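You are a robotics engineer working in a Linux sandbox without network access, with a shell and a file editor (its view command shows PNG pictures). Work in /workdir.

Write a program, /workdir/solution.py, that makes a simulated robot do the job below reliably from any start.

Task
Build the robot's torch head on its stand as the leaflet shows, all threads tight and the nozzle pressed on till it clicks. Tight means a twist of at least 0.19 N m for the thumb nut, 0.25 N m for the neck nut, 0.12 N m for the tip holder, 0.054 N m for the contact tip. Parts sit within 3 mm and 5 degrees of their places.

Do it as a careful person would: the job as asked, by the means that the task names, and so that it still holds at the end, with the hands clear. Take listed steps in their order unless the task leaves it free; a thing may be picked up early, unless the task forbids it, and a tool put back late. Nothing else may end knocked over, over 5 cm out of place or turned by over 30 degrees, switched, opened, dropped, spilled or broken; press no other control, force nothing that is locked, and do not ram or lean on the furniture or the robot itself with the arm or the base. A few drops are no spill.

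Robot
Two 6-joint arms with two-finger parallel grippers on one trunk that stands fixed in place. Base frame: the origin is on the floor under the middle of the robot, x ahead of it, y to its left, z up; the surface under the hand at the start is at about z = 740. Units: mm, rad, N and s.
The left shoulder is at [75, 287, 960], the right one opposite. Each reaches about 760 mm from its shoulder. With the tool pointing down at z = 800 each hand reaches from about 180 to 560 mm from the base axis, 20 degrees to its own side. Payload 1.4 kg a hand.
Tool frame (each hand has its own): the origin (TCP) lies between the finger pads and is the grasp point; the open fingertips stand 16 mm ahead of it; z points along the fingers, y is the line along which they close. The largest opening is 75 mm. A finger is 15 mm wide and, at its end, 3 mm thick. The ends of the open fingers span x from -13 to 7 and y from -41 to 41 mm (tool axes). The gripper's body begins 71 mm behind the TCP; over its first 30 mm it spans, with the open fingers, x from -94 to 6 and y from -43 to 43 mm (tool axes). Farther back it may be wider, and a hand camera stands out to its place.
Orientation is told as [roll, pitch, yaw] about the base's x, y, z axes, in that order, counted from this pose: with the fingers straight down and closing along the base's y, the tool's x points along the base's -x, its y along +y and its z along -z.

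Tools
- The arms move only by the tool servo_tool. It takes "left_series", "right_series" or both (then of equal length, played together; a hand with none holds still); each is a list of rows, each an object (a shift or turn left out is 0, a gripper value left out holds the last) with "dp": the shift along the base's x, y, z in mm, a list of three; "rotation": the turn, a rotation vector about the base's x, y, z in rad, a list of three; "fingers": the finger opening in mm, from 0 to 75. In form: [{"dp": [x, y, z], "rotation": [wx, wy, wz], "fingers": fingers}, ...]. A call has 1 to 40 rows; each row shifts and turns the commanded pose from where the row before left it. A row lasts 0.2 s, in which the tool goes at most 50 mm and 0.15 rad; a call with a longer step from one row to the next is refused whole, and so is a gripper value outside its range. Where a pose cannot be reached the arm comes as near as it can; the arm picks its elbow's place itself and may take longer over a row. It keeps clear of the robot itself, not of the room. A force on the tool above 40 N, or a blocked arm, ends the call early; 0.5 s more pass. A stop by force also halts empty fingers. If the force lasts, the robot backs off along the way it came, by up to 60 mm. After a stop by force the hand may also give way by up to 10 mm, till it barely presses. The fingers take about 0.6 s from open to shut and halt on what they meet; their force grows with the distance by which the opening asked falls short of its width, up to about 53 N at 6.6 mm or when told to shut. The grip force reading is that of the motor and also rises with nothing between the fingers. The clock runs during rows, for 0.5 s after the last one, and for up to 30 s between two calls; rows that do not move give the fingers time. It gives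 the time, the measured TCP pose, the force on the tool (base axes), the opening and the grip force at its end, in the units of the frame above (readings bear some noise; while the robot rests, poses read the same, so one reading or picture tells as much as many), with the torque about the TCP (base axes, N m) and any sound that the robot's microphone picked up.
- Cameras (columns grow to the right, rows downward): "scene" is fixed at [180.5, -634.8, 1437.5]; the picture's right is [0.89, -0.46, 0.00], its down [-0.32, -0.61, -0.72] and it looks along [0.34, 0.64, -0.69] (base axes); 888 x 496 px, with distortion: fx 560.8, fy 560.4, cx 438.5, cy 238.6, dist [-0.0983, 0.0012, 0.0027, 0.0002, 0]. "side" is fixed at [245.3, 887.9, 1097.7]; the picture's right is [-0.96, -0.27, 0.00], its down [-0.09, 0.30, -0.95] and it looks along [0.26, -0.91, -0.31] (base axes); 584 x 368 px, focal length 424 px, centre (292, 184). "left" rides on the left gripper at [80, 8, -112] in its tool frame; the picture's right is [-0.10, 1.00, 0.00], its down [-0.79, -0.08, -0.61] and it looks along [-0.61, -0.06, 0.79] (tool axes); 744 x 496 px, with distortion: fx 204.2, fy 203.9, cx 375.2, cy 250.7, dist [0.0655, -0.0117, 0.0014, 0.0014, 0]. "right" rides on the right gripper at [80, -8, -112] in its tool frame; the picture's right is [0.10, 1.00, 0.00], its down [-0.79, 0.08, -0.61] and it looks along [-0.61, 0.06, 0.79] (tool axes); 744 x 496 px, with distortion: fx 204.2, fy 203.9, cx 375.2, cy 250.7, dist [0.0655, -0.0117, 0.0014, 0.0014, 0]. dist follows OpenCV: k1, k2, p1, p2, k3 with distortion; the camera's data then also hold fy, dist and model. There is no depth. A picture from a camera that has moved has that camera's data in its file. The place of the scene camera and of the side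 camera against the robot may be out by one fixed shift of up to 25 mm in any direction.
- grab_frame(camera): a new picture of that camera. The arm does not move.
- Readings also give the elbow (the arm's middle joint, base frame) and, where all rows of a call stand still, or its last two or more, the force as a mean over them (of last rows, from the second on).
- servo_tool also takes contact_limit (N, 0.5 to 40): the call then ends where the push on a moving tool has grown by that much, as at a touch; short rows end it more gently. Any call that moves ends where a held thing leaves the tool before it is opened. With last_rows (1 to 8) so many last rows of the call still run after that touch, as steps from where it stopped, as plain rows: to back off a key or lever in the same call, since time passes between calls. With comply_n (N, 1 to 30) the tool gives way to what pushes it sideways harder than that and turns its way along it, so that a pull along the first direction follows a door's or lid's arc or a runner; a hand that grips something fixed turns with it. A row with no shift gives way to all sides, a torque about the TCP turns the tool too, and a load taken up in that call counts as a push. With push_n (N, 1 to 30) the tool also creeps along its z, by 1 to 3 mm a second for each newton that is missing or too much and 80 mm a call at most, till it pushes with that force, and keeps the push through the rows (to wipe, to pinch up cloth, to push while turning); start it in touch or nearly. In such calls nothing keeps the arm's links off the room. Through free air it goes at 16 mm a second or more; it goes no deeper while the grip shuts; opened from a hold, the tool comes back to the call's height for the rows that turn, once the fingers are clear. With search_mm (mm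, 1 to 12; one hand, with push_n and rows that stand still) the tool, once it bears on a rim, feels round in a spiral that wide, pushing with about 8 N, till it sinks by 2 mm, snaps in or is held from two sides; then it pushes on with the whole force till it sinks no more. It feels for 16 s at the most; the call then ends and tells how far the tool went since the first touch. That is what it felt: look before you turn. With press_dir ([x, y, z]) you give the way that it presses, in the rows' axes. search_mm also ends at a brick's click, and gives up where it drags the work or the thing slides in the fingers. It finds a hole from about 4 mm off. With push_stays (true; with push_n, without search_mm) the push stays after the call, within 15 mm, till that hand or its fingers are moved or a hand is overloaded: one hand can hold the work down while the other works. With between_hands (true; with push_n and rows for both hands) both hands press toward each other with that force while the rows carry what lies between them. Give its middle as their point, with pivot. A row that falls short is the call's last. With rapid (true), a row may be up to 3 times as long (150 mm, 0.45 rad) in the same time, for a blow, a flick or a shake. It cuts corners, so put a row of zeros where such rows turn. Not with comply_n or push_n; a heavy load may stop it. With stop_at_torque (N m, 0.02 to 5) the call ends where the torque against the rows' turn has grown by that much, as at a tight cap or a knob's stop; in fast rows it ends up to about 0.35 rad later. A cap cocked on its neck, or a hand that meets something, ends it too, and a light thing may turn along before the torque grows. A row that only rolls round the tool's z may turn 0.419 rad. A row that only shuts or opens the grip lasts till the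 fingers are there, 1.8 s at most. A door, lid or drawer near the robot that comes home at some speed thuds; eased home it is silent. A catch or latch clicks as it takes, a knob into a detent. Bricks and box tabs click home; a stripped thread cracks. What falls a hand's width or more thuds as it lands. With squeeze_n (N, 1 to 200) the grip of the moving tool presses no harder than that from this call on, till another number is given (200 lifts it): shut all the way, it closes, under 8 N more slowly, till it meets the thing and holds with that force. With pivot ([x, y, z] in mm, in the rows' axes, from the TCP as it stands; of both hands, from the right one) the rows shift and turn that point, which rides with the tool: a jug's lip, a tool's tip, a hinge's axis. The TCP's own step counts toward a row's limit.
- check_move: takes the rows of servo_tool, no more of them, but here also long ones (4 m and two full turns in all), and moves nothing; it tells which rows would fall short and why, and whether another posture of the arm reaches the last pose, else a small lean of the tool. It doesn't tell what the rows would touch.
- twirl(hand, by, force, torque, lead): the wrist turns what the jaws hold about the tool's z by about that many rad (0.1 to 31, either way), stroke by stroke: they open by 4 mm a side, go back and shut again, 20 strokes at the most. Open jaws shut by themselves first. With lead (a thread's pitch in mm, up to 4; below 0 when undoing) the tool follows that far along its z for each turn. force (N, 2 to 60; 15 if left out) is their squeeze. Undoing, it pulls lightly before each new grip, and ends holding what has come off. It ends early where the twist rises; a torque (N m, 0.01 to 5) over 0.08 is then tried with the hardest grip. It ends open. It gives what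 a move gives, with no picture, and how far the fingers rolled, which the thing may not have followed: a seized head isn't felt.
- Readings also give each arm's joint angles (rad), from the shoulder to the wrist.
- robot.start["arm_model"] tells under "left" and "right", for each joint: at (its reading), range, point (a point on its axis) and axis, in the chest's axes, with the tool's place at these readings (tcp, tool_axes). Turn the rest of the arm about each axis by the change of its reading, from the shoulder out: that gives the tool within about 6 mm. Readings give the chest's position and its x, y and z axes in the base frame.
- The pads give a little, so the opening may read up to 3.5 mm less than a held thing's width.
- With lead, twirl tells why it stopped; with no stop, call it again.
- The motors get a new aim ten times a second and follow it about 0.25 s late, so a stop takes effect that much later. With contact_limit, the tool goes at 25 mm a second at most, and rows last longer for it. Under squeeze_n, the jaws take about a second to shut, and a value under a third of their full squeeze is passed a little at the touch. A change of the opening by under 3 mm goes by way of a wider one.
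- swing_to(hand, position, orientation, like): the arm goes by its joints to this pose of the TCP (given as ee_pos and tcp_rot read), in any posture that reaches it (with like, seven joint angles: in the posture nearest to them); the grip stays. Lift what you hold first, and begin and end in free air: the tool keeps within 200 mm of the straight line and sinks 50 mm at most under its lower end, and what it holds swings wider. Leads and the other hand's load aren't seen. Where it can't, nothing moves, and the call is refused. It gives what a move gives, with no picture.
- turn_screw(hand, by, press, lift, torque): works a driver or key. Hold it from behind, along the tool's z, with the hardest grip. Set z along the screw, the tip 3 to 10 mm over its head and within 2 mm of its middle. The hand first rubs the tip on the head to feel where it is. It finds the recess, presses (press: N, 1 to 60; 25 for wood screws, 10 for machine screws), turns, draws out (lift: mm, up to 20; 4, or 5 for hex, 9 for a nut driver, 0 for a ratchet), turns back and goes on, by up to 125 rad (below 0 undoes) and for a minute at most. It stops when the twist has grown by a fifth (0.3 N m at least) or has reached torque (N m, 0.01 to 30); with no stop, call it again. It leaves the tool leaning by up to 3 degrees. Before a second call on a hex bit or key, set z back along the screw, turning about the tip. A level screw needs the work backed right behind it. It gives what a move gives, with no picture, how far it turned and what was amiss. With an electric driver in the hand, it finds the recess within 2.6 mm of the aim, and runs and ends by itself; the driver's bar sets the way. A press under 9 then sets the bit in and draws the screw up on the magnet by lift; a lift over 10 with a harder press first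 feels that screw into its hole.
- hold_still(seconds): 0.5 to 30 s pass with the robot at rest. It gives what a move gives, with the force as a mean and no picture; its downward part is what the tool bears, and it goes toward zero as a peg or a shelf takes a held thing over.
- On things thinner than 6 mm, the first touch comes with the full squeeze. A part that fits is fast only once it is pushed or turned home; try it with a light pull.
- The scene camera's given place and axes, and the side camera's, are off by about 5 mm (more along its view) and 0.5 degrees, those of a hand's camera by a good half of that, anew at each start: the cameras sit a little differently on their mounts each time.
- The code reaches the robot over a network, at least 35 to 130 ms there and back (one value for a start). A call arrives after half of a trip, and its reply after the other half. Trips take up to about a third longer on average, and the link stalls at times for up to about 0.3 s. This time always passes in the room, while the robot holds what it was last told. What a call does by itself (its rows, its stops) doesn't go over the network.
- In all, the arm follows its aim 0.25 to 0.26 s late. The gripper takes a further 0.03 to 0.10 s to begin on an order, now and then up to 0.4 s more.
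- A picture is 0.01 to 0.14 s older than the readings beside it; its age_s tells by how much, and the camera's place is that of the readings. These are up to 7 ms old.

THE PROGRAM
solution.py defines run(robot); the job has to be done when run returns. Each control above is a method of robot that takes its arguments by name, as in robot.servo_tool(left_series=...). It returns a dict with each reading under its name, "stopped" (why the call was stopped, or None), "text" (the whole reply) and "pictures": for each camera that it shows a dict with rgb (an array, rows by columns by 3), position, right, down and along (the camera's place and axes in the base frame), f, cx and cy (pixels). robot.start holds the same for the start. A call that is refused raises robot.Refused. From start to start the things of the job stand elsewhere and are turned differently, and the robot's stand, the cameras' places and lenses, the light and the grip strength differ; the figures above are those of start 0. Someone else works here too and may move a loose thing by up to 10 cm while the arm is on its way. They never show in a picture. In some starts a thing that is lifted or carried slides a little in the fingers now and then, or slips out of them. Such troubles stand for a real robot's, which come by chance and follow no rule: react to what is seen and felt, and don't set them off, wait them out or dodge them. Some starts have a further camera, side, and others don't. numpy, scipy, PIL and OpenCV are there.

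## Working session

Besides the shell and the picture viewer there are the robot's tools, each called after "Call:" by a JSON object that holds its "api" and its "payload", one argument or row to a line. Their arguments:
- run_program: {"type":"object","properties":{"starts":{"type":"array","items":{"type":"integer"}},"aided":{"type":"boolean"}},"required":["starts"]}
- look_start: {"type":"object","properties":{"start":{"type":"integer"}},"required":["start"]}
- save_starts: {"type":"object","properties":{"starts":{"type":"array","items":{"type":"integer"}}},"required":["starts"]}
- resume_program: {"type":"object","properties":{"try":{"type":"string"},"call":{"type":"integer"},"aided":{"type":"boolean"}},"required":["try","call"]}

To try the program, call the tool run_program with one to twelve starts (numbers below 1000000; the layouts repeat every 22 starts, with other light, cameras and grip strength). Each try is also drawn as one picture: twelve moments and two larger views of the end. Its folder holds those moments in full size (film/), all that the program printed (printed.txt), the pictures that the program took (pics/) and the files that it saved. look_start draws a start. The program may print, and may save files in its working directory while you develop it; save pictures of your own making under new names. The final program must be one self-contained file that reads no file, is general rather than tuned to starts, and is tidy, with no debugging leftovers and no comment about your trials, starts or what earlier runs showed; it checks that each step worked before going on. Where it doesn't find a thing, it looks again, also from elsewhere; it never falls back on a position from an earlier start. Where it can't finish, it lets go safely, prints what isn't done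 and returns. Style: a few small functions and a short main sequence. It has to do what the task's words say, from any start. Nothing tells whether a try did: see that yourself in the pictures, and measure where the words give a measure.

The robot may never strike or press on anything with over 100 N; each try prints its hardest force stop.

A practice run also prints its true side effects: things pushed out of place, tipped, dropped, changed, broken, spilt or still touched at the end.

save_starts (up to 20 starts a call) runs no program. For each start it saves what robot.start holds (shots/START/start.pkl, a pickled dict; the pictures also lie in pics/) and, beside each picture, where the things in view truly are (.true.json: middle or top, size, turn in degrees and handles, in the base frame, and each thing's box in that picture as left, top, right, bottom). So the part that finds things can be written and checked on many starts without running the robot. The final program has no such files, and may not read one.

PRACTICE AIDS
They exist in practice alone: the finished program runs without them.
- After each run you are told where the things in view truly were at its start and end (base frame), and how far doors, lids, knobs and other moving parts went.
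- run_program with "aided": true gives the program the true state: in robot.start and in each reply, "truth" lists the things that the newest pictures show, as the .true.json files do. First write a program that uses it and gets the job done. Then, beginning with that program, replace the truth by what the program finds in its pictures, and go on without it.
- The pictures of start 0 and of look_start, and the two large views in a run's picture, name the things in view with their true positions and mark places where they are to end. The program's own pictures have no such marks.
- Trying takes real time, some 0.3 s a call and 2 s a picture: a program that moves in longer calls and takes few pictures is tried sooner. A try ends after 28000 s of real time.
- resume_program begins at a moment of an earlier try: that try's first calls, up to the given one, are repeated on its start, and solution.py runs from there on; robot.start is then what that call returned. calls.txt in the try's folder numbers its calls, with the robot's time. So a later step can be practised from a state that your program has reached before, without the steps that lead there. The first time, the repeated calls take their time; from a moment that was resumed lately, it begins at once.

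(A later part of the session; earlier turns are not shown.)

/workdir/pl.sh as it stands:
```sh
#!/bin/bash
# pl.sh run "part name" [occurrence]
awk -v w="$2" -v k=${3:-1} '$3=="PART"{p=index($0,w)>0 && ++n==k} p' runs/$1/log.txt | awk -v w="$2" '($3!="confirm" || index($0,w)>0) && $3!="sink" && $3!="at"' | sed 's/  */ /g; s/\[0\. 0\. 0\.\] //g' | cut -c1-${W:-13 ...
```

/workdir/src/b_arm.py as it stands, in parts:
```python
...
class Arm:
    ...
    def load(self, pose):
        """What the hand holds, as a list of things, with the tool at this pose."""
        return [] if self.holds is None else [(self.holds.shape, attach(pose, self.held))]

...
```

Call:
{"api": "run_program", "payload": {
  "starts": [200,201,202,203,204,205,206,207,208,209,210,211]
}}

```text
start 200: the program ran to its end; ended at 3077 s after 1358 calls; force stops 0; side effects: none; picture: runs/058_start200/film.png
truly, at the start (base frame, mm): insulating plate middle [276.0, 270.0, 745.0], turned 108.0 degrees; torch body middle [542.0, 234.0, 766.0], turned 31.0 degrees; rubber boot middle [641.0, 386.0, 755.0], turned 47.0 degrees; torch neck middle [570.0, -105.0, 808.0], turned -90.0 degrees; wire liner middle [570.0, -165.0, 768.0], turned -90.0 degrees; insulator sleeve middle [421.0, -171.0, 747.0], turned -28.0 degrees; gas diffuser middle [563.0, 102.0, 746.0], turned -148.0 degrees; thumb nut middle [582.0, 495.0, 749.0], turned -35.0 degrees; thumb nut middle [391.0, 100.0, 749.0], turned 23.0 degrees; neck nut middle [493.0, -252.0, 749.0], turned 111.0 degrees; tip holder middle [492.0, -79.0, 758.0], turned 58.0 degrees; contact tip middle [570.0, -220.0, 791.0], turned -90.0 degrees; gas nozzle middle [368.0, -26.0, 777.0], turned 160.0 degrees
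truly, at the end (base frame, mm): insulating plate middle [490.0, 51.0, 773.0], turned 90.0 degrees; torch body middle [491.0, 50.0, 804.0], turned 90.0 degrees; rubber boot middle [491.0, 50.0, 801.0], turned 2.0 degrees; torch neck middle [490.0, 50.0, 856.0], turned -90.0 degrees; insulator sleeve middle [491.0, 50.0, 883.0], turned -6.0 degrees; gas diffuser middle [490.0, 51.0, 919.0], turned -140.0 degrees; thumb nut middle [490.0, 100.0, 795.0], turned -115.0 degrees; thumb nut middle [490.0, 0.0, 795.0], turned 5.0 degrees; neck nut middle [491.0, 50.0, 829.0], turned 131.0 degrees; tip holder middle [490.0, 50.0, 908.0], turned 41.0 degrees; contact tip middle [490.0, 50.0, 934.0], turned -54.0 degrees; gas nozzle middle [490.0, 50.0, 916.0], turned -178.0 degrees
Fitting the insulating plate: the insulating plate has left the fingers
The torch head is built.

start 201: the program ran to its end; ended at 3001 s after 1371 calls; force stops 0; side effects: none; picture: runs/058_start201/film.png
truly, at the start (base frame, mm): insulating plate middle [334.0, 59.0, 745.0], turned 114.0 degrees; torch body middle [509.0, 485.0, 766.0], turned -100.0 degrees; rubber boot middle [321.0, 249.0, 755.0], turned 96.0 degrees; torch neck middle [570.0, -155.0, 808.0], turned -90.0 degrees; wire liner middle [570.0, -215.0, 768.0], turned -90.0 degrees; insulator sleeve middle [422.0, 11.0, 747.0], turned -71.0 degrees; gas diffuser middle [309.0, -210.0, 746.0], turned 22.0 degrees; thumb nut middle [547.0, 120.0, 749.0], turned 174.0 degrees; thumb nut middle [553.0, 22.0, 749.0], turned -140.0 degrees; neck nut middle [562.0, -373.0, 749.0], turned -88.0 degrees; tip holder middle [614.0, 8.0, 758.0], turned -153.0 degrees; contact tip middle [570.0, -270.0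, 791.0], turned -90.0 degrees; gas nozzle middle [346.0, -159.0, 777.0], turned 111.0 degrees
truly, at the end (base frame, mm): insulating plate middle [490.0, 0.0, 773.0], turned 90.0 degrees; torch body middle [491.0, 0.0, 804.0], turned -90.0 degrees; rubber boot middle [491.0, 0.0, 801.0], turned 103.0 degrees; torch neck middle [491.0, 0.0, 856.0], turned -88.0 degrees; insulator sleeve middle [491.0, 0.0, 883.0], turned -33.0 degrees; gas diffuser middle [490.0, 0.0, 919.0], turned 12.0 degrees; thumb nut middle [490.0, 50.0, 795.0], turned 70.0 degrees; thumb nut middle [490.0, -50.0, 795.0], turned 138.0 degrees; neck nut middle [491.0, 0.0, 829.0], turned -65.0 degrees; tip holder middle [491.0, 0.0, 908.0], turned -169.0 degrees; contact tip middle [491.0, 0.0, 934.0], turned -57.0 degrees; gas nozzle middle [491.0, 0.0, 916.0], turned 116.0 degrees
The torch head is built.

start 202: the program ran to its end; ended at 2815 s after 1247 calls; force stops 0; side effects: none; picture: runs/058_start202/film.png
truly, at the start (base frame, mm): insulating plate middle [256.0, 155.0, 745.0], turned -17.0 degrees; torch body middle [361.0, -1.0, 766.0], turned 35.0 degrees; rubber boot middle [303.0, 286.0, 755.0], turned -141.0 degrees; torch neck middle [570.0, -205.0, 808.0], turned -90.0 degrees; wire liner middle [570.0, -265.0, 768.0], turned -90.0 degrees; insulator sleeve middle [435.0, -204.0, 747.0], turned -179.0 degrees; gas diffuser middle [605.0, 48.0, 746.0], turned -51.0 degrees; thumb nut middle [567.0, 258.0, 749.0], turned 134.0 degrees; thumb nut middle [488.0, 372.0, 749.0], turned 118.0 degrees; neck nut middle [508.0, -424.0, 749.0], turned 114.0 degrees; tip holder middle [606.0, -21.0, 758.0], turned 175.0 degrees; contact tip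 middle [570.0, -320.0, 791.0], turned -90.0 degrees; gas nozzle middle [654.0, -330.0, 777.0], turned 32.0 degrees
truly, at the end (base frame, mm): insulating plate middle [490.0, -50.0, 773.0], turned -90.0 degrees; torch body middle [490.0, -49.0, 804.0], turned 90.0 degrees; rubber boot middle [490.0, -48.0, 801.0], turned -168.0 degrees; torch neck middle [490.0, -49.0, 856.0], turned -89.0 degrees; insulator sleeve middle [490.0, -49.0, 883.0], turned -153.0 degrees; gas diffuser middle [491.0, -49.0, 919.0], turned -60.0 degrees; thumb nut middle [490.0, 0.0, 795.0], turned 65.0 degrees; thumb nut middle [490.0, -100.0, 795.0], turned 2.0 degrees; neck nut middle [490.0, -49.0, 829.0], turned 136.0 degrees; tip holder middle [490.0, -49.0, 908.0], turned 163.0 degrees; contact tip middle [490.0, -49.0, 934.0], turned -52.0 degrees; gas nozzle middle [490.0, -50.0, 917.0], turned 75.0 degrees
The torch head is built.

start 203: the program ran to its end; ended at 2949 s after 1114 calls; force stops 0; side effects: none; picture: runs/058_start203/film.png
truly, at the start (base frame, mm): insulating plate middle [489.0, 389.0, 745.0], turned 51.0 degrees; torch body middle [697.0, 389.0, 766.0], turned 179.0 degrees; rubber boot middle [343.0, 491.0, 755.0], turned 106.0 degrees; torch neck middle [570.0, -55.0, 808.0], turned -90.0 degrees; wire liner middle [570.0, -115.0, 768.0], turned -90.0 degrees; insulator sleeve middle [650.0, -14.0, 747.0], turned 91.0 degrees; gas diffuser middle [519.0, 294.0, 746.0], turned 38.0 degrees; thumb nut middle [497.0, 552.0, 749.0], turned -171.0 degrees; thumb nut middle [613.0, 171.0, 749.0], turned -100.0 degrees; neck nut middle [425.0, 106.0, 749.0], turned -159.0 degrees; tip holder middle [562.0, 16.0, 758.0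], turned 26.0 degrees; contact tip middle [570.0, -170.0, 791.0], turned -90.0 degrees; gas nozzle middle [378.0, 14.0, 777.0], turned -58.0 degrees
truly, at the end (base frame, mm): insulating plate middle [490.0, 99.0, 773.0], turned -90.0 degrees; torch body middle [490.0, 99.0, 804.0], turned 90.0 degrees; rubber boot middle [491.0, 99.0, 801.0], turned 43.0 degrees; torch neck middle [490.0, 100.0, 856.0], turned -88.0 degrees; wire liner middle [490.0, 100.0, 886.0], turned -70.0 degrees; insulator sleeve middle [694.0, -17.0, 747.0], turned 110.0 degrees; gas diffuser middle [519.0, 294.0, 746.0], turned 38.0 degrees; thumb nut middle [490.0, 50.0, 795.0], turned 67.0 degrees; thumb nut middle [490.0, 150.0, 795.0], turned -136.0 degrees; neck nut middle [490.0, 99.0, 829.0], turned 151.0 degrees; tip holder middle [562.0, 16.0, 758.0], turned 26.0 degrees; contact tip middle [570.0, -170.0, 791.0], turned -90.0 degrees; gas nozzle middle [378.0, 14.0, 777.0], turned -58.0 degrees
Fitting the insulator sleeve: the fingers missed the insulator sleeve
Fitting the insulator sleeve: the insulator sleeve is out of reach
Fitting the insulator sleeve: the insulator sleeve is out of reach
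Fitting the insulator sleeve: the insulator sleeve is out of reach
Fitting the insulator sleeve: the insulator sleeve is out of reach
Fitting the insulator sleeve: the insulator sleeve is out of reach
Fitting the insulator sleeve: the insulator sleeve is out of reach
Fitting the insulator sleeve: the insulator sleeve is out of reach
Not done: insulator sleeve, tip holder, gas diffuser, contact tip, gas nozzle

start 204: the program ran to its end; ended at 3132 s after 1311 calls; force stops 0; side effects: none; picture: runs/058_start204/film.png
truly, at the start (base frame, mm): insulating plate middle [359.0, 209.0, 745.0], turned 33.0 degrees; torch body middle [572.0, 254.0, 766.0], turned 124.0 degrees; rubber boot middle [464.0, 417.0, 755.0], turned 32.0 degrees; torch neck middle [570.0, -105.0, 808.0], turned -90.0 degrees; wire liner middle [570.0, -165.0, 768.0], turned -90.0 degrees; insulator sleeve middle [324.0, 49.0, 747.0], turned 99.0 degrees; gas diffuser middle [382.0, -65.0, 746.0], turned -58.0 degrees; thumb nut middle [690.0, 385.0, 749.0], turned -136.0 degrees; thumb nut middle [381.0, 120.0, 749.0], turned 51.0 degrees; neck nut middle [397.0, -199.0, 749.0], turned -22.0 degrees; tip holder middle [588.0, 96.0, 758.0], turned -147.0 degrees; contact tip middle [570.0, -220.0, 791.0], turned -90.0 degrees; gas nozzle middle [472.0, -269.0, 777.0], turned -57.0 degrees
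truly, at the end (base frame, mm): insulating plate middle [490.0, 51.0, 773.0], turned 90.0 degrees; torch body middle [491.0, 50.0, 804.0], turned 90.0 degrees; rubber boot middle [491.0, 50.0, 801.0], turned -31.0 degrees; torch neck middle [490.0, 50.0, 856.0], turned -91.0 degrees; insulator sleeve middle [491.0, 50.0, 883.0], turned 107.0 degrees; gas diffuser middle [490.0, 50.0, 919.0], turned -35.0 degrees; thumb nut middle [490.0, 100.0, 795.0], turned 138.0 degrees; thumb nut middle [490.0, 0.0, 795.0], turned 37.0 degrees; neck nut middle [491.0, 50.0, 829.0], turned -20.0 degrees; tip holder middle [490.0, 50.0, 908.0], turned -149.0 degrees; contact tip middle [490.0, 50.0, 934.0], turned -57.0 degrees; gas nozzle middle [490.0, 50.0, 917.0], turned -16.0 degrees
Fitting the rubber boot: the right arm did not get through: out of reach
The torch head is built.

start 205: the program ran to its end; ended at 3364 s after 1462 calls; force stops 0; side effects: none; picture: runs/058_start205/film.png
truly, at the start (base frame, mm): insulating plate middle [338.0, 163.0, 745.0], turned -15.0 degrees; torch body middle [649.0, 501.0, 766.0], turned -36.0 degrees; rubber boot middle [416.0, 330.0, 755.0], turned -63.0 degrees; torch neck middle [570.0, -5.0, 808.0], turned -90.0 degrees; wire liner middle [570.0, -65.0, 768.0], turned -90.0 degrees; insulator sleeve middle [468.0, -10.0, 747.0], turned -139.0 degrees; gas diffuser middle [352.0, -53.0, 746.0], turned -75.0 degrees; thumb nut middle [544.0, 574.0, 749.0], turned -28.0 degrees; thumb nut middle [508.0, 425.0, 749.0], turned -132.0 degrees; neck nut middle [535.0, -239.0, 749.0], turned 54.0 degrees; tip holder middle [511.0, -94.0, 758.0], turned 89.0 degrees; contact tip middle [570.0,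 -120.0, 791.0], turned -90.0 degrees; gas nozzle middle [480.0, -138.0, 777.0], turned 167.0 degrees
truly, at the end (base frame, mm): insulating plate middle [490.0, 149.0, 773.0], turned -90.0 degrees; torch body middle [490.0, 149.0, 804.0], turned -90.0 degrees; rubber boot middle [491.0, 149.0, 801.0], turned -111.0 degrees; torch neck middle [490.0, 149.0, 856.0], turned -90.0 degrees; insulator sleeve middle [491.0, 149.0, 883.0], turned -116.0 degrees; gas diffuser middle [490.0, 149.0, 919.0], turned -32.0 degrees; thumb nut middle [490.0, 100.0, 795.0], turned -25.0 degrees; thumb nut middle [490.0, 200.0, 795.0], turned 137.0 degrees; neck nut middle [490.0, 149.0, 829.0], turned 75.0 degrees; tip holder middle [490.0, 149.0, 908.0], turned 111.0 degrees; contact tip middle [490.0, 149.0, 934.0], turned -72.0 degrees; gas nozzle middle [489.0, 149.0, 916.0], turned -104.0 degrees
Fitting the thumb nut: the thumb nut is not where it was
Fitting the gas nozzle: the gas nozzle has left the fingers
The torch head is built.

start 206: the program ran to its end; ended at 2979 s after 1294 calls; force stops 0; side effects: none; picture: runs/058_start206/film.png
truly, at the start (base frame, mm): insulating plate middle [380.0, 104.0, 745.0], turned 41.0 degrees; torch body middle [625.0, 286.0, 766.0], turned 17.0 degrees; rubber boot middle [493.0, 351.0, 755.0], turned -94.0 degrees; torch neck middle [570.0, -155.0, 808.0], turned -90.0 degrees; wire liner middle [570.0, -215.0, 768.0], turned -90.0 degrees; insulator sleeve middle [495.0, -150.0, 747.0], turned 78.0 degrees; gas diffuser middle [520.0, 137.0, 746.0], turned 129.0 degrees; thumb nut middle [291.0, 269.0, 749.0], turned -125.0 degrees; thumb nut middle [573.0, 483.0, 749.0], turned -163.0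 degrees; neck nut middle [705.0, -280.0, 749.0], turned 48.0 degrees; tip holder middle [472.0, -276.0, 758.0], turned 39.0 degrees; contact tip middle [570.0, -270.0, 791.0], turned -90.0 degrees; gas nozzle middle [372.0, -288.0, 777.0], turned 170.0 degrees
truly, at the end (base frame, mm): insulating plate middle [490.0, 1.0, 773.0], turned 90.0 degrees; torch body middle [490.0, -1.0, 804.0], turned -90.0 degrees; rubber boot middle [491.0, -1.0, 801.0], turned -149.0 degrees; torch neck middle [490.0, -1.0, 856.0], turned -91.0 degrees; insulator sleeve middle [490.0, -1.0, 883.0], turned 92.0 degrees; gas diffuser middle [490.0, -1.0, 919.0], turned 101.0 degrees; thumb nut middle [490.0, 50.0, 795.0], turned -122.0 degrees; thumb nut middle [490.0, -50.0, 795.0], turned 79.0 degrees; neck nut middle [490.0, -1.0, 829.0], turned 29.0 degrees; tip holder middle [490.0, -1.0, 908.0], turned 68.0 degrees; contact tip middle [490.0, -1.0, 934.0], turned -63.0 degrees; gas nozzle middle [489.0, -1.0, 916.0], turned -160.0 degrees
The torch head is built.

start 207: the program ran to its end; ended at 3027 s after 1464 calls; force stops 0; side effects: none; picture: runs/058_start207/film.png
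truly, at the start (base frame, mm): insulating plate middle [396.0, 327.0, 745.0], turned -78.0 degrees; torch body middle [425.0, 550.0, 766.0], turned -118.0 degrees; rubber boot middle [618.0, 135.0, 755.0], turned 172.0 degrees; torch neck middle [570.0, -5.0, 808.0], turned -90.0 degrees; wire liner middle [570.0, -65.0, 768.0], turned -90.0 degrees; insulator sleeve middle [404.0, 1.0, 747.0], turned -108.0 degrees; gas diffuser middle [488.0, -261.0, 746.0], turned 110.0 degrees; thumb nut middle [550.0, 330.0, 749.0], turned 47.0 degrees; thumb nut middle [752.0, 565.0, 749.0], turned -175.0 degrees; neck nut middle [483.0, 294.0, 749.0], turned -139.0 degrees; tip holder middle [521.0, -12.0, 758.0], turned 161.0 degrees; contact tip middle [570.0, -120.0, 791.0], turned -90.0 degrees; gas nozzle middle [378.0, -182.0, 777.0], turned 0.0 degrees
truly, at the end (base frame, mm): insulating plate middle [490.0, 150.0, 773.0], turned -90.0 degrees; torch body middle [491.0, 150.0, 804.0], turned -90.0 degrees; rubber boot middle [491.0, 150.0, 801.0], turned 179.0 degrees; torch neck middle [491.0, 150.0, 856.0], turned -90.0 degrees; insulator sleeve middle [491.0, 150.0, 883.0], turned -85.0 degrees; thumb nut middle [490.0, 100.0, 795.0], turned -37.0 degrees; thumb nut middle [490.0, 200.0, 795.0], turned 98.0 degrees; neck nut middle [491.0, 150.0, 829.0], turned 150.0 degrees; tip holder middle [491.0, 150.0, 908.0], turned 133.0 degrees; contact tip middle [491.0, 150.0, 934.0], turned -73.0 degrees; gas nozzle middle [490.0, 150.0, 916.0], turned 39.0 degrees
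Fitting the neck nut: the neck nut is not where it was
The torch head is built.

start 208: the program ran to its end; ended at 2859 s after 1256 calls; force stops 0; side effects: none; picture: runs/058_start208/film.png
truly, at the start (base frame, mm): insulating plate middle [328.0, 289.0, 745.0], turned 42.0 degrees; torch body middle [345.0, 1.0, 766.0], turned 54.0 degrees; rubber boot middle [582.0, 229.0, 755.0], turned -59.0 degrees; torch neck middle [570.0, -105.0, 808.0], turned -90.0 degrees; wire liner middle [570.0, -165.0, 768.0], turned -90.0 degrees; insulator sleeve middle [297.0, -284.0, 747.0], turned 132.0 degrees; gas diffuser middle [637.0, -259.0, 746.0], turned -12.0 degrees; thumb nut middle [520.0, 413.0, 749.0], turned 98.0 degrees; thumb nut middle [509.0, 271.0, 749.0], turned -59.0 degrees; neck nut middle [497.0, -181.0, 749.0], turned -137.0 degrees; tip holder middle [573.0, 59.0, 758.0], turned -46.0 degrees; contact tip middle [570.0, -220.0, 791.0], turned -90.0 degrees; gas nozzle middle [518.0, -413.0, 777.0], turned 172.0 degrees
truly, at the end (base frame, mm): insulating plate middle [490.0, 49.0, 773.0], turned -90.0 degrees; torch body middle [491.0, 50.0, 804.0], turned 90.0 degrees; rubber boot middle [491.0, 50.0, 801.0], turned -87.0 degrees; torch neck middle [491.0, 50.0, 856.0], turned -89.0 degrees; insulator sleeve middle [491.0, 49.0, 883.0], turned 173.0 degrees; thumb nut middle [490.0, 100.0, 795.0], turned 12.0 degrees; thumb nut middle [490.0, 0.0, 795.0], turned -146.0 degrees; neck nut middle [491.0, 50.0, 829.0], turned -137.0 degrees; tip holder middle [491.0, 50.0, 908.0], turned -23.0 degrees; contact tip middle [491.0, 50.0, 934.0], turned -53.0 degrees; gas nozzle middle [491.0, 50.0, 917.0],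 turned -127.0 degrees
The torch head is built.

start 209: the program ran to its end; ended at 2886 s after 1266 calls; force stops 0; side effects: none; picture: runs/058_start209/film.png
truly, at the start (base frame, mm): insulating plate middle [453.0, 340.0, 745.0], turned -53.0 degrees; torch body middle [608.0, 281.0, 766.0], turned 100.0 degrees; rubber boot middle [514.0, 207.0, 755.0], turned -91.0 degrees; torch neck middle [570.0, -105.0, 808.0], turned -90.0 degrees; wire liner middle [570.0, -165.0, 768.0], turned -90.0 degrees; insulator sleeve middle [451.0, -233.0, 747.0], turned -20.0 degrees; gas diffuser middle [408.0, 130.0, 746.0], turned 158.0 degrees; thumb nut middle [566.0, 453.0, 749.0], turned -15.0 degrees; thumb nut middle [446.0, 225.0, 749.0], turned 147.0 degrees; neck nut middle [334.0, -141.0, 749.0], turned -100.0 degrees; tip holder middle [452.0, -82.0, 758.0], turned 126.0 degrees; contact tip middle [570.0, -220.0, 791.0], turned -90.0 degrees; gas nozzle middle [637.0, -245.0, 777.0], turned 31.0 degrees
truly, at the end (base frame, mm): insulating plate middle [490.0, 50.0, 773.0], turned -89.0 degrees; torch body middle [490.0, 50.0, 804.0], turned 89.0 degrees; rubber boot middle [491.0, 49.0, 801.0], turned -119.0 degrees; torch neck middle [490.0, 50.0, 856.0], turned -90.0 degrees; insulator sleeve middle [491.0, 51.0, 883.0], turned 2.0 degrees; gas diffuser middle [490.0, 51.0, 919.0], turned 148.0 degrees; thumb nut middle [490.0, 100.0, 795.0], turned -102.0 degrees; thumb nut middle [490.0, 0.0, 795.0], turned 46.0 degrees; neck nut middle [490.0, 50.0, 829.0], turned -90.0 degrees; contact tip middle [490.0, 50.0, 934.0], turned -53.0 degrees; gas nozzle middle [490.0, 50.0, 916.0], turned 70.0 degrees
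The torch head is built.

start 210: the program ran to its end; ended at 2975 s after 1333 calls; force stops 0; side effects: none; picture: runs/058_start210/film.png
truly, at the start (base frame, mm): insulating plate middle [470.0, 226.0, 745.0], turned 132.0 degrees; torch body middle [273.0, 275.0, 766.0], turned 122.0 degrees; rubber boot middle [373.0, 370.0, 755.0], turned -173.0 degrees; torch neck middle [570.0, -105.0, 808.0], turned -90.0 degrees; wire liner middle [570.0, -165.0, 768.0], turned -90.0 degrees; insulator sleeve middle [341.0, -231.0, 747.0], turned -126.0 degrees; gas diffuser middle [377.0, 148.0, 746.0], turned -61.0 degrees; thumb nut middle [533.0, 365.0, 749.0], turned -127.0 degrees; thumb nut middle [305.0, 123.0, 749.0], turned 173.0 degrees; neck nut middle [454.0, -97.0, 749.0], turned 172.0 degrees; tip holder middle [566.0, -332.0, 758.0], turned -97.0 degrees; contact tip middle [570.0, -220.0, 791.0], turned -90.0 degrees; gas nozzle middle [410.0, -370.0, 777.0], turned 93.0 degrees
truly, at the end (base frame, mm): insulating plate middle [490.0, 49.0, 773.0], turned 90.0 degrees; torch body middle [491.0, 51.0, 804.0], turned 90.0 degrees; rubber boot middle [491.0, 50.0, 801.0], turned 141.0 degrees; torch neck middle [491.0, 51.0, 856.0], turned -88.0 degrees; insulator sleeve middle [491.0, 50.0, 883.0], turned -88.0 degrees; gas diffuser middle [490.0, 51.0, 919.0], turned -56.0 degrees; thumb nut middle [490.0, 100.0, 795.0], turned 143.0 degrees; thumb nut middle [490.0, 0.0, 795.0], turned 138.0 degrees; neck nut middle [491.0, 51.0, 829.0], turned 174.0 degrees; tip holder middle [491.0, 51.0, 908.0], turned -55.0 degrees; contact tip middle [491.0, 51.0, 934.0], turned -53.0 degrees; gas nozzle middle [491.0, 51.0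, 917.0], turned 149.0 degrees
The torch head is built.

start 211: the program ran to its end; ended at 3054 s after 1323 calls; force stops 0; side effects: none; picture: runs/058_start211/film.png
truly, at the start (base frame, mm): insulating plate middle [526.0, 328.0, 745.0], turned 84.0 degrees; torch body middle [317.0, 423.0, 766.0], turned -114.0 degrees; rubber boot middle [410.0, 278.0, 755.0], turned 37.0 degrees; torch neck middle [570.0, -105.0, 808.0], turned -90.0 degrees; wire liner middle [570.0, -165.0, 768.0], turned -90.0 degrees; insulator sleeve middle [326.0, -257.0, 747.0], turned 90.0 degrees; gas diffuser middle [609.0, -269.0, 746.0], turned 149.0 degrees; thumb nut middle [631.0, 309.0, 749.0], turned -39.0 degrees; thumb nut middle [418.0, 405.0, 749.0], turned -49.0 degrees; neck nut middle [421.0, -89.0, 749.0], turned -78.0 degrees; tip holder middle [377.0, 84.0, 758.0], turned -86.0 degrees; contact tip middle [570.0, -220.0, 791.0], turned -90.0 degrees; gas nozzle middle [535.0, -282.0, 777.0], turned -107.0 degrees
truly, at the end (base frame, mm): insulating plate middle [489.0, 50.0, 773.0], turned -90.0 degrees; torch body middle [490.0, 49.0, 804.0], turned 90.0 degrees; rubber boot middle [491.0, 49.0, 801.0], turned 3.0 degrees; torch neck middle [490.0, 50.0, 856.0], turned -89.0 degrees; insulator sleeve middle [491.0, 50.0, 883.0], turned 123.0 degrees; gas diffuser middle [490.0, 50.0, 919.0], turned 113.0 degrees; thumb nut middle [490.0, 100.0, 795.0], turned -107.0 degrees; thumb nut middle [490.0, 0.0, 795.0], turned -148.0 degrees; neck nut middle [490.0, 49.0, 829.0], turned -63.0 degrees; tip holder middle [490.0, 50.0, 908.0], turned -107.0 degrees; contact tip middle [490.0, 50.0, 934.0], turned -61.0 degrees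; gas nozzle middle [490.0, 50.0, 916.0], turned -92.0 degrees
The torch head is built.
```

```bash
cd /workdir; ls runs/058_start203/pics | grep png | wc -l; python3 - <<'E'
import json,glob,numpy as np
F=sorted(glob.glob('/workdir/runs/058_start203/pics/*.json'),key=lambda f:int(f.split('/')[-1].split('_')[0]))
print(json.load(open(F[10])).keys())
for f in F[150:200]:
    j=json.load(open(f)); print(f.split('/')[-1][:-5],np.round(j['position']).astype(int),np.round(j['along'],2),end=' ; ')
E
```

```text
302
dict_keys(['position', 'right', 'down', 'along', 'f', 'cx', 'cy', 'fy', 'dist', 'model', 'age_s'])
702_right [464 -91 885] [ 0.81  0.59 -0.02] ; 713_left [392 158 952] [ 0.72 -0.38 -0.58] ; 718_left [394 158 925] [ 0.71 -0.4  -0.58] ; 724_left [395 159 923] [ 0.71 -0.4  -0.58] ; 730_left [395 159 923] [ 0.71 -0.4  -0.58] ; 737_left [394 158 923] [ 0.71 -0.39 -0.58] ; 743_left [394 158 922] [ 0.71 -0.39 -0.58] ; 749_left [394 158 921] [ 0.71 -0.4  -0.58] ; 755_left [392 154 920] [ 0.73 -0.36 -0.58] ; 763_left [394 156 919] [ 0.73 -0.37 -0.57] ; 772_left [394 157 920] [ 0.73 -0.37 -0.58] ; 774_left [392 155 947] [ 0.74 -0.34 -0.58] ; 781_right [ 439 -173  878] [ 0.89  0.43 -0.12] ; 783_right [ 438 -173  837] [ 0.89  0.43 -0.11] ; 788_right [ 438 -173  828] [ 0.89  0.43 -0.11] ; 795_right [ 384    5 1002] [ 0.7   0.7  -0.11] ; 796_left [445 251 922] [ 0.88 -0.36 -0.31] ; 800_right [385   4 991] [ 0.71  0.69 -0.1 ] ; 801_left [445 251 922] [ 0.88 -0.36 -0.31] ; 803_right [384   3 988] [ 0.71  0.69 -0.1 ] ; 804_left [445 251 922] [ 0.88 -0.36 -0.31] ; 824_right [385   3 945] [ 0.71  0.7  -0.08] ; 825_left [445 251 921] [ 0.88 -0.36 -0.31] ; 830_right [386   0 961] [ 0.69  0.72 -0.08] ; 833_right [504 -15 802] [ 1.    0.06 -0.02] ; 836_right [502 -14 786] [ 1.    0.05 -0.03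] ; 850_left [ 395  464 1042] [ 0.4   0.64 -0.66] ; 852_left [453 522 961] [ 0.94 -0.19 -0.28] ; 854_left [ 430  288 1036] [ 0.5   0.43 -0.76] ; 856_left [324 485 953] [ 0.67 -0.7  -0.26] ; 859_left [ 266  282 1111] [ 0.5  -0.12 -0.86] ; 861_left [ 307  198 1034] [ 0.15 -0.66 -0.73] ; 864_left [472 166 971] [ 0.73 -0.61 -0.3 ] ; 866_left [ 483  339 1022] [ 0.39 -0.65 -0.66] ; 870_right [ 244 -450 1103] [ 0.54 -0.18 -0.82] ; 872_right [ 413 -448 1039] [ 0.55 -0.6  -0.58] ; 874_right [ 486 -504  965] [ 0.94  0.31 -0.17] ; 876_right [ 438 -266 1032] [ 0.63 -0.34 -0.7 ] ; 878_right [ 357 -474  952] [ 0.61  0.77 -0.19] ; 880_right [ 273 -268 1101] [ 0.56  0.24 -0.79] ; 882_right [ 314 -173 1025] [ 0.1   0.75 -0.65] ; 884_right [ 373  -80 1038] [ 0.74 -0.07 -0.67] ; 886_right [ 478 -134  970] [ 0.67  0.71 -0.21] ; 888_right [ 501 -308 1016] [ 0.36  0.73 -0.58] ; 898_left [ 396  465 1044] [ 0.39  0.64 -0.66] ; 900_left [453 521 960] [ 0.94 -0.18 -0.28] ; 902_left [ 431  289 1037] [ 0.5   0.43 -0.75] ; 904_left [323 486 953] [ 0.67 -0.69 -0.26] ; 906_left [ 266  281 1111] [ 0.51 -0.12 -0.85] ; 908_left [ 308  198 1033] [ 0.16 -0.66 -0.73] ; 
```

View /workdir/runs/058_start203/film.png

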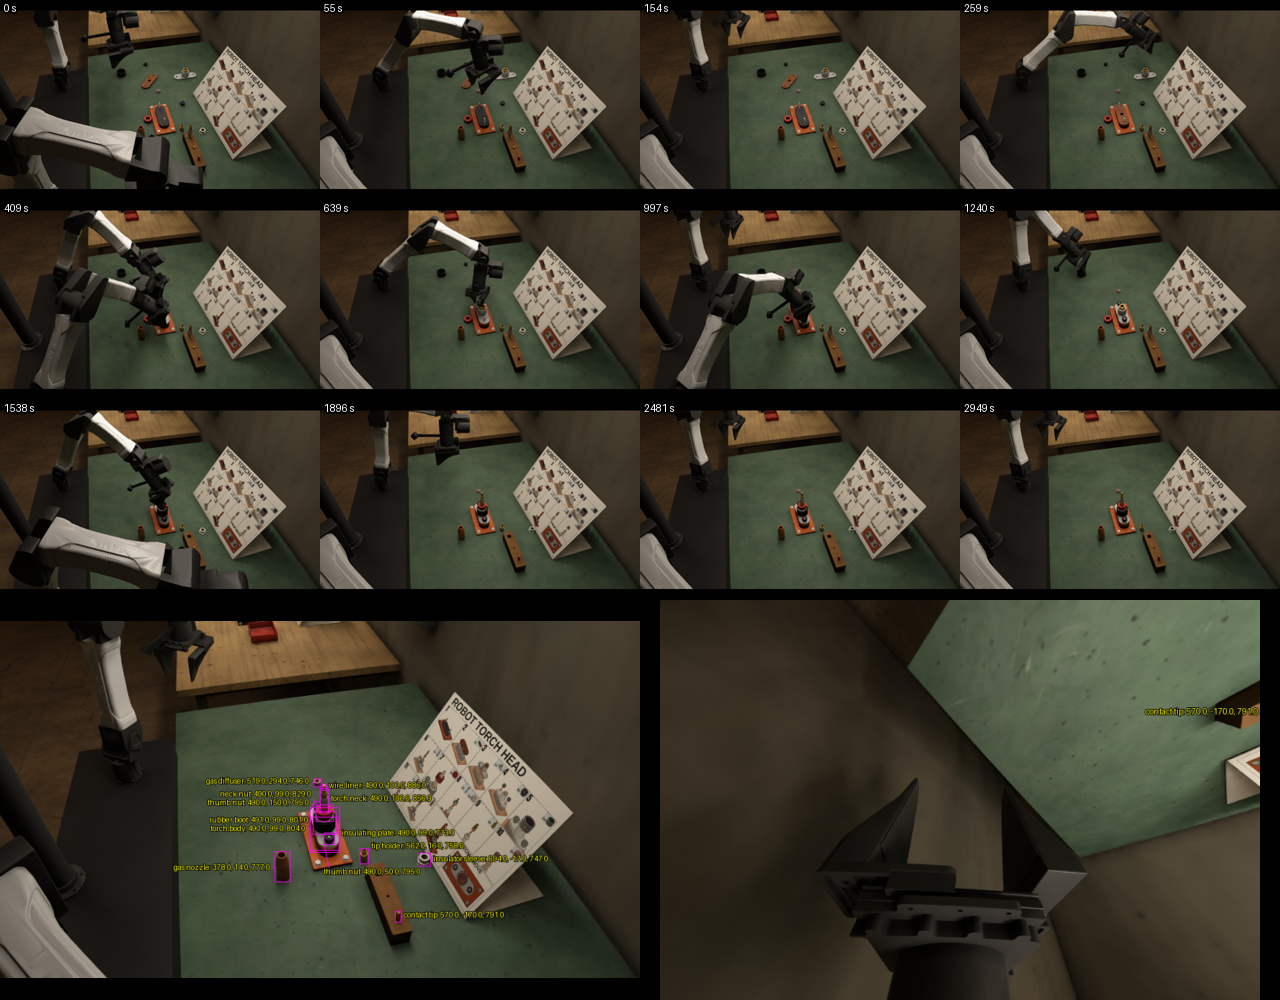

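```bash
cd /workdir && sed -n 831,848p runs/058_start203/calls.txt | tr '\n' ';'; python3 - <<'E'
import cv2,numpy as np
ims=[cv2.imread(f'/workdir/runs/058_start203/pics/{n}_right.png')[::-1,::-1] for n in (833,836)]
g=lambda i:(255*(i/255)**.6).astype(np.uint8)
cv2.imwrite('/workdir/v/a.png',np.vstack([np.hstack([g(i) for i in ims]),np.hstack([cv2.resize(g(i[180:330,280:466]),None,fx=4,fy=4,interpolation=cv2.INTER_CUBIC) for i in ims])]))
E
echo; N=10 ./pl.sh 055_start115 "insulator sleeve"; grep -A14 "PART insulator" runs/055_start115/log.txt | grep -E "sink|at grasp" | sed 's/  */ /g' | cut -c1-130
```

```text
831 2014.0 s servo_tool;832 2022.7 s servo_tool;833 2023.5 s servo_tool;834 2029.6 s servo_tool;835 2029.8 s grab_frame;836 2034.6 s servo_tool;837 2034.8 s grab_frame;838 2039.6 s servo_tool;839 2039.8 s grab_frame;840 2047.0 s servo_tool;841 2047.2 s grab_frame;842 2053.5 s servo_tool;843 2053.7 s grab_frame;844 2059.6 s servo_tool;845 2059.8 s grab_frame;846 2068.7 s servo_tool;847 2073.1 s servo_tool;848 2073.3 s grab_frame;
 746 1486 PART insulator sleeve
 746 1487 plan 2.85
 746 1487 take insulator sleeve right -0.08 0.85 0.85
 749 1492 #161 spot 0.61 [-1.93 -0.02 0. ] [(0.5,)]
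 751 1494 #162 spot 0.61 [ 0.69 -0.01 0. ] [(0.47,)]
 753 1495 opening 22.1 60.3
 754 1496 #163 spot 0.55 [4.16 0.51 0. ] [(0.49,)]
 759 1515 watcher [541.18 198.05 870.45] worker 0.73
 761 1518 #164 gauge 0.57 [ 1.79 -0.08 -4.36] [-0.3 -0.8 0.4] [(0.7, [-0.1, 0.1, 0.0], 0.63), (0.83, [-0.1, -0.1, 0.4], 0.49)]
 761 1518 gauged e [-0.4 -2.9 51.1] [ 0.6 -0.2 0.6] cmd [ 0.3 1.4 -0.1] F [-1.9 -1.2 1.7] 22.1
 752 1494 sink 0.0 e [-1.2 -1.4 2.1] [-0.5 0. -0. ] cmd [1.1 0.6 2.6] F [ 2.6 1.5 -0.8] 44.3
 752 1494 at grasp [-1.23 -1.4 0.15]
 763 1520 sink 1.1 e [ 1.4 0.2 23.2] [-0. -0.1 -0. ] cmd [-0.2 0. -1.2] F [-1. -1. 2.1] 22.1
 764 1521 sink 0.0 e [-0.6 -0.5 17.7] [-0.3 0.3 0. ] cmd [0.4 0.4 0.4] F [1.2 0.3 2. ] 22.1
 765 1522 sink 1.2 e [-0.1 -0.4 14.9] [-0.3 0.2 0. ] cmd [ 0.4 0.6 -0.8] F [ 0.4 -0.3 1.8] 22.1
```

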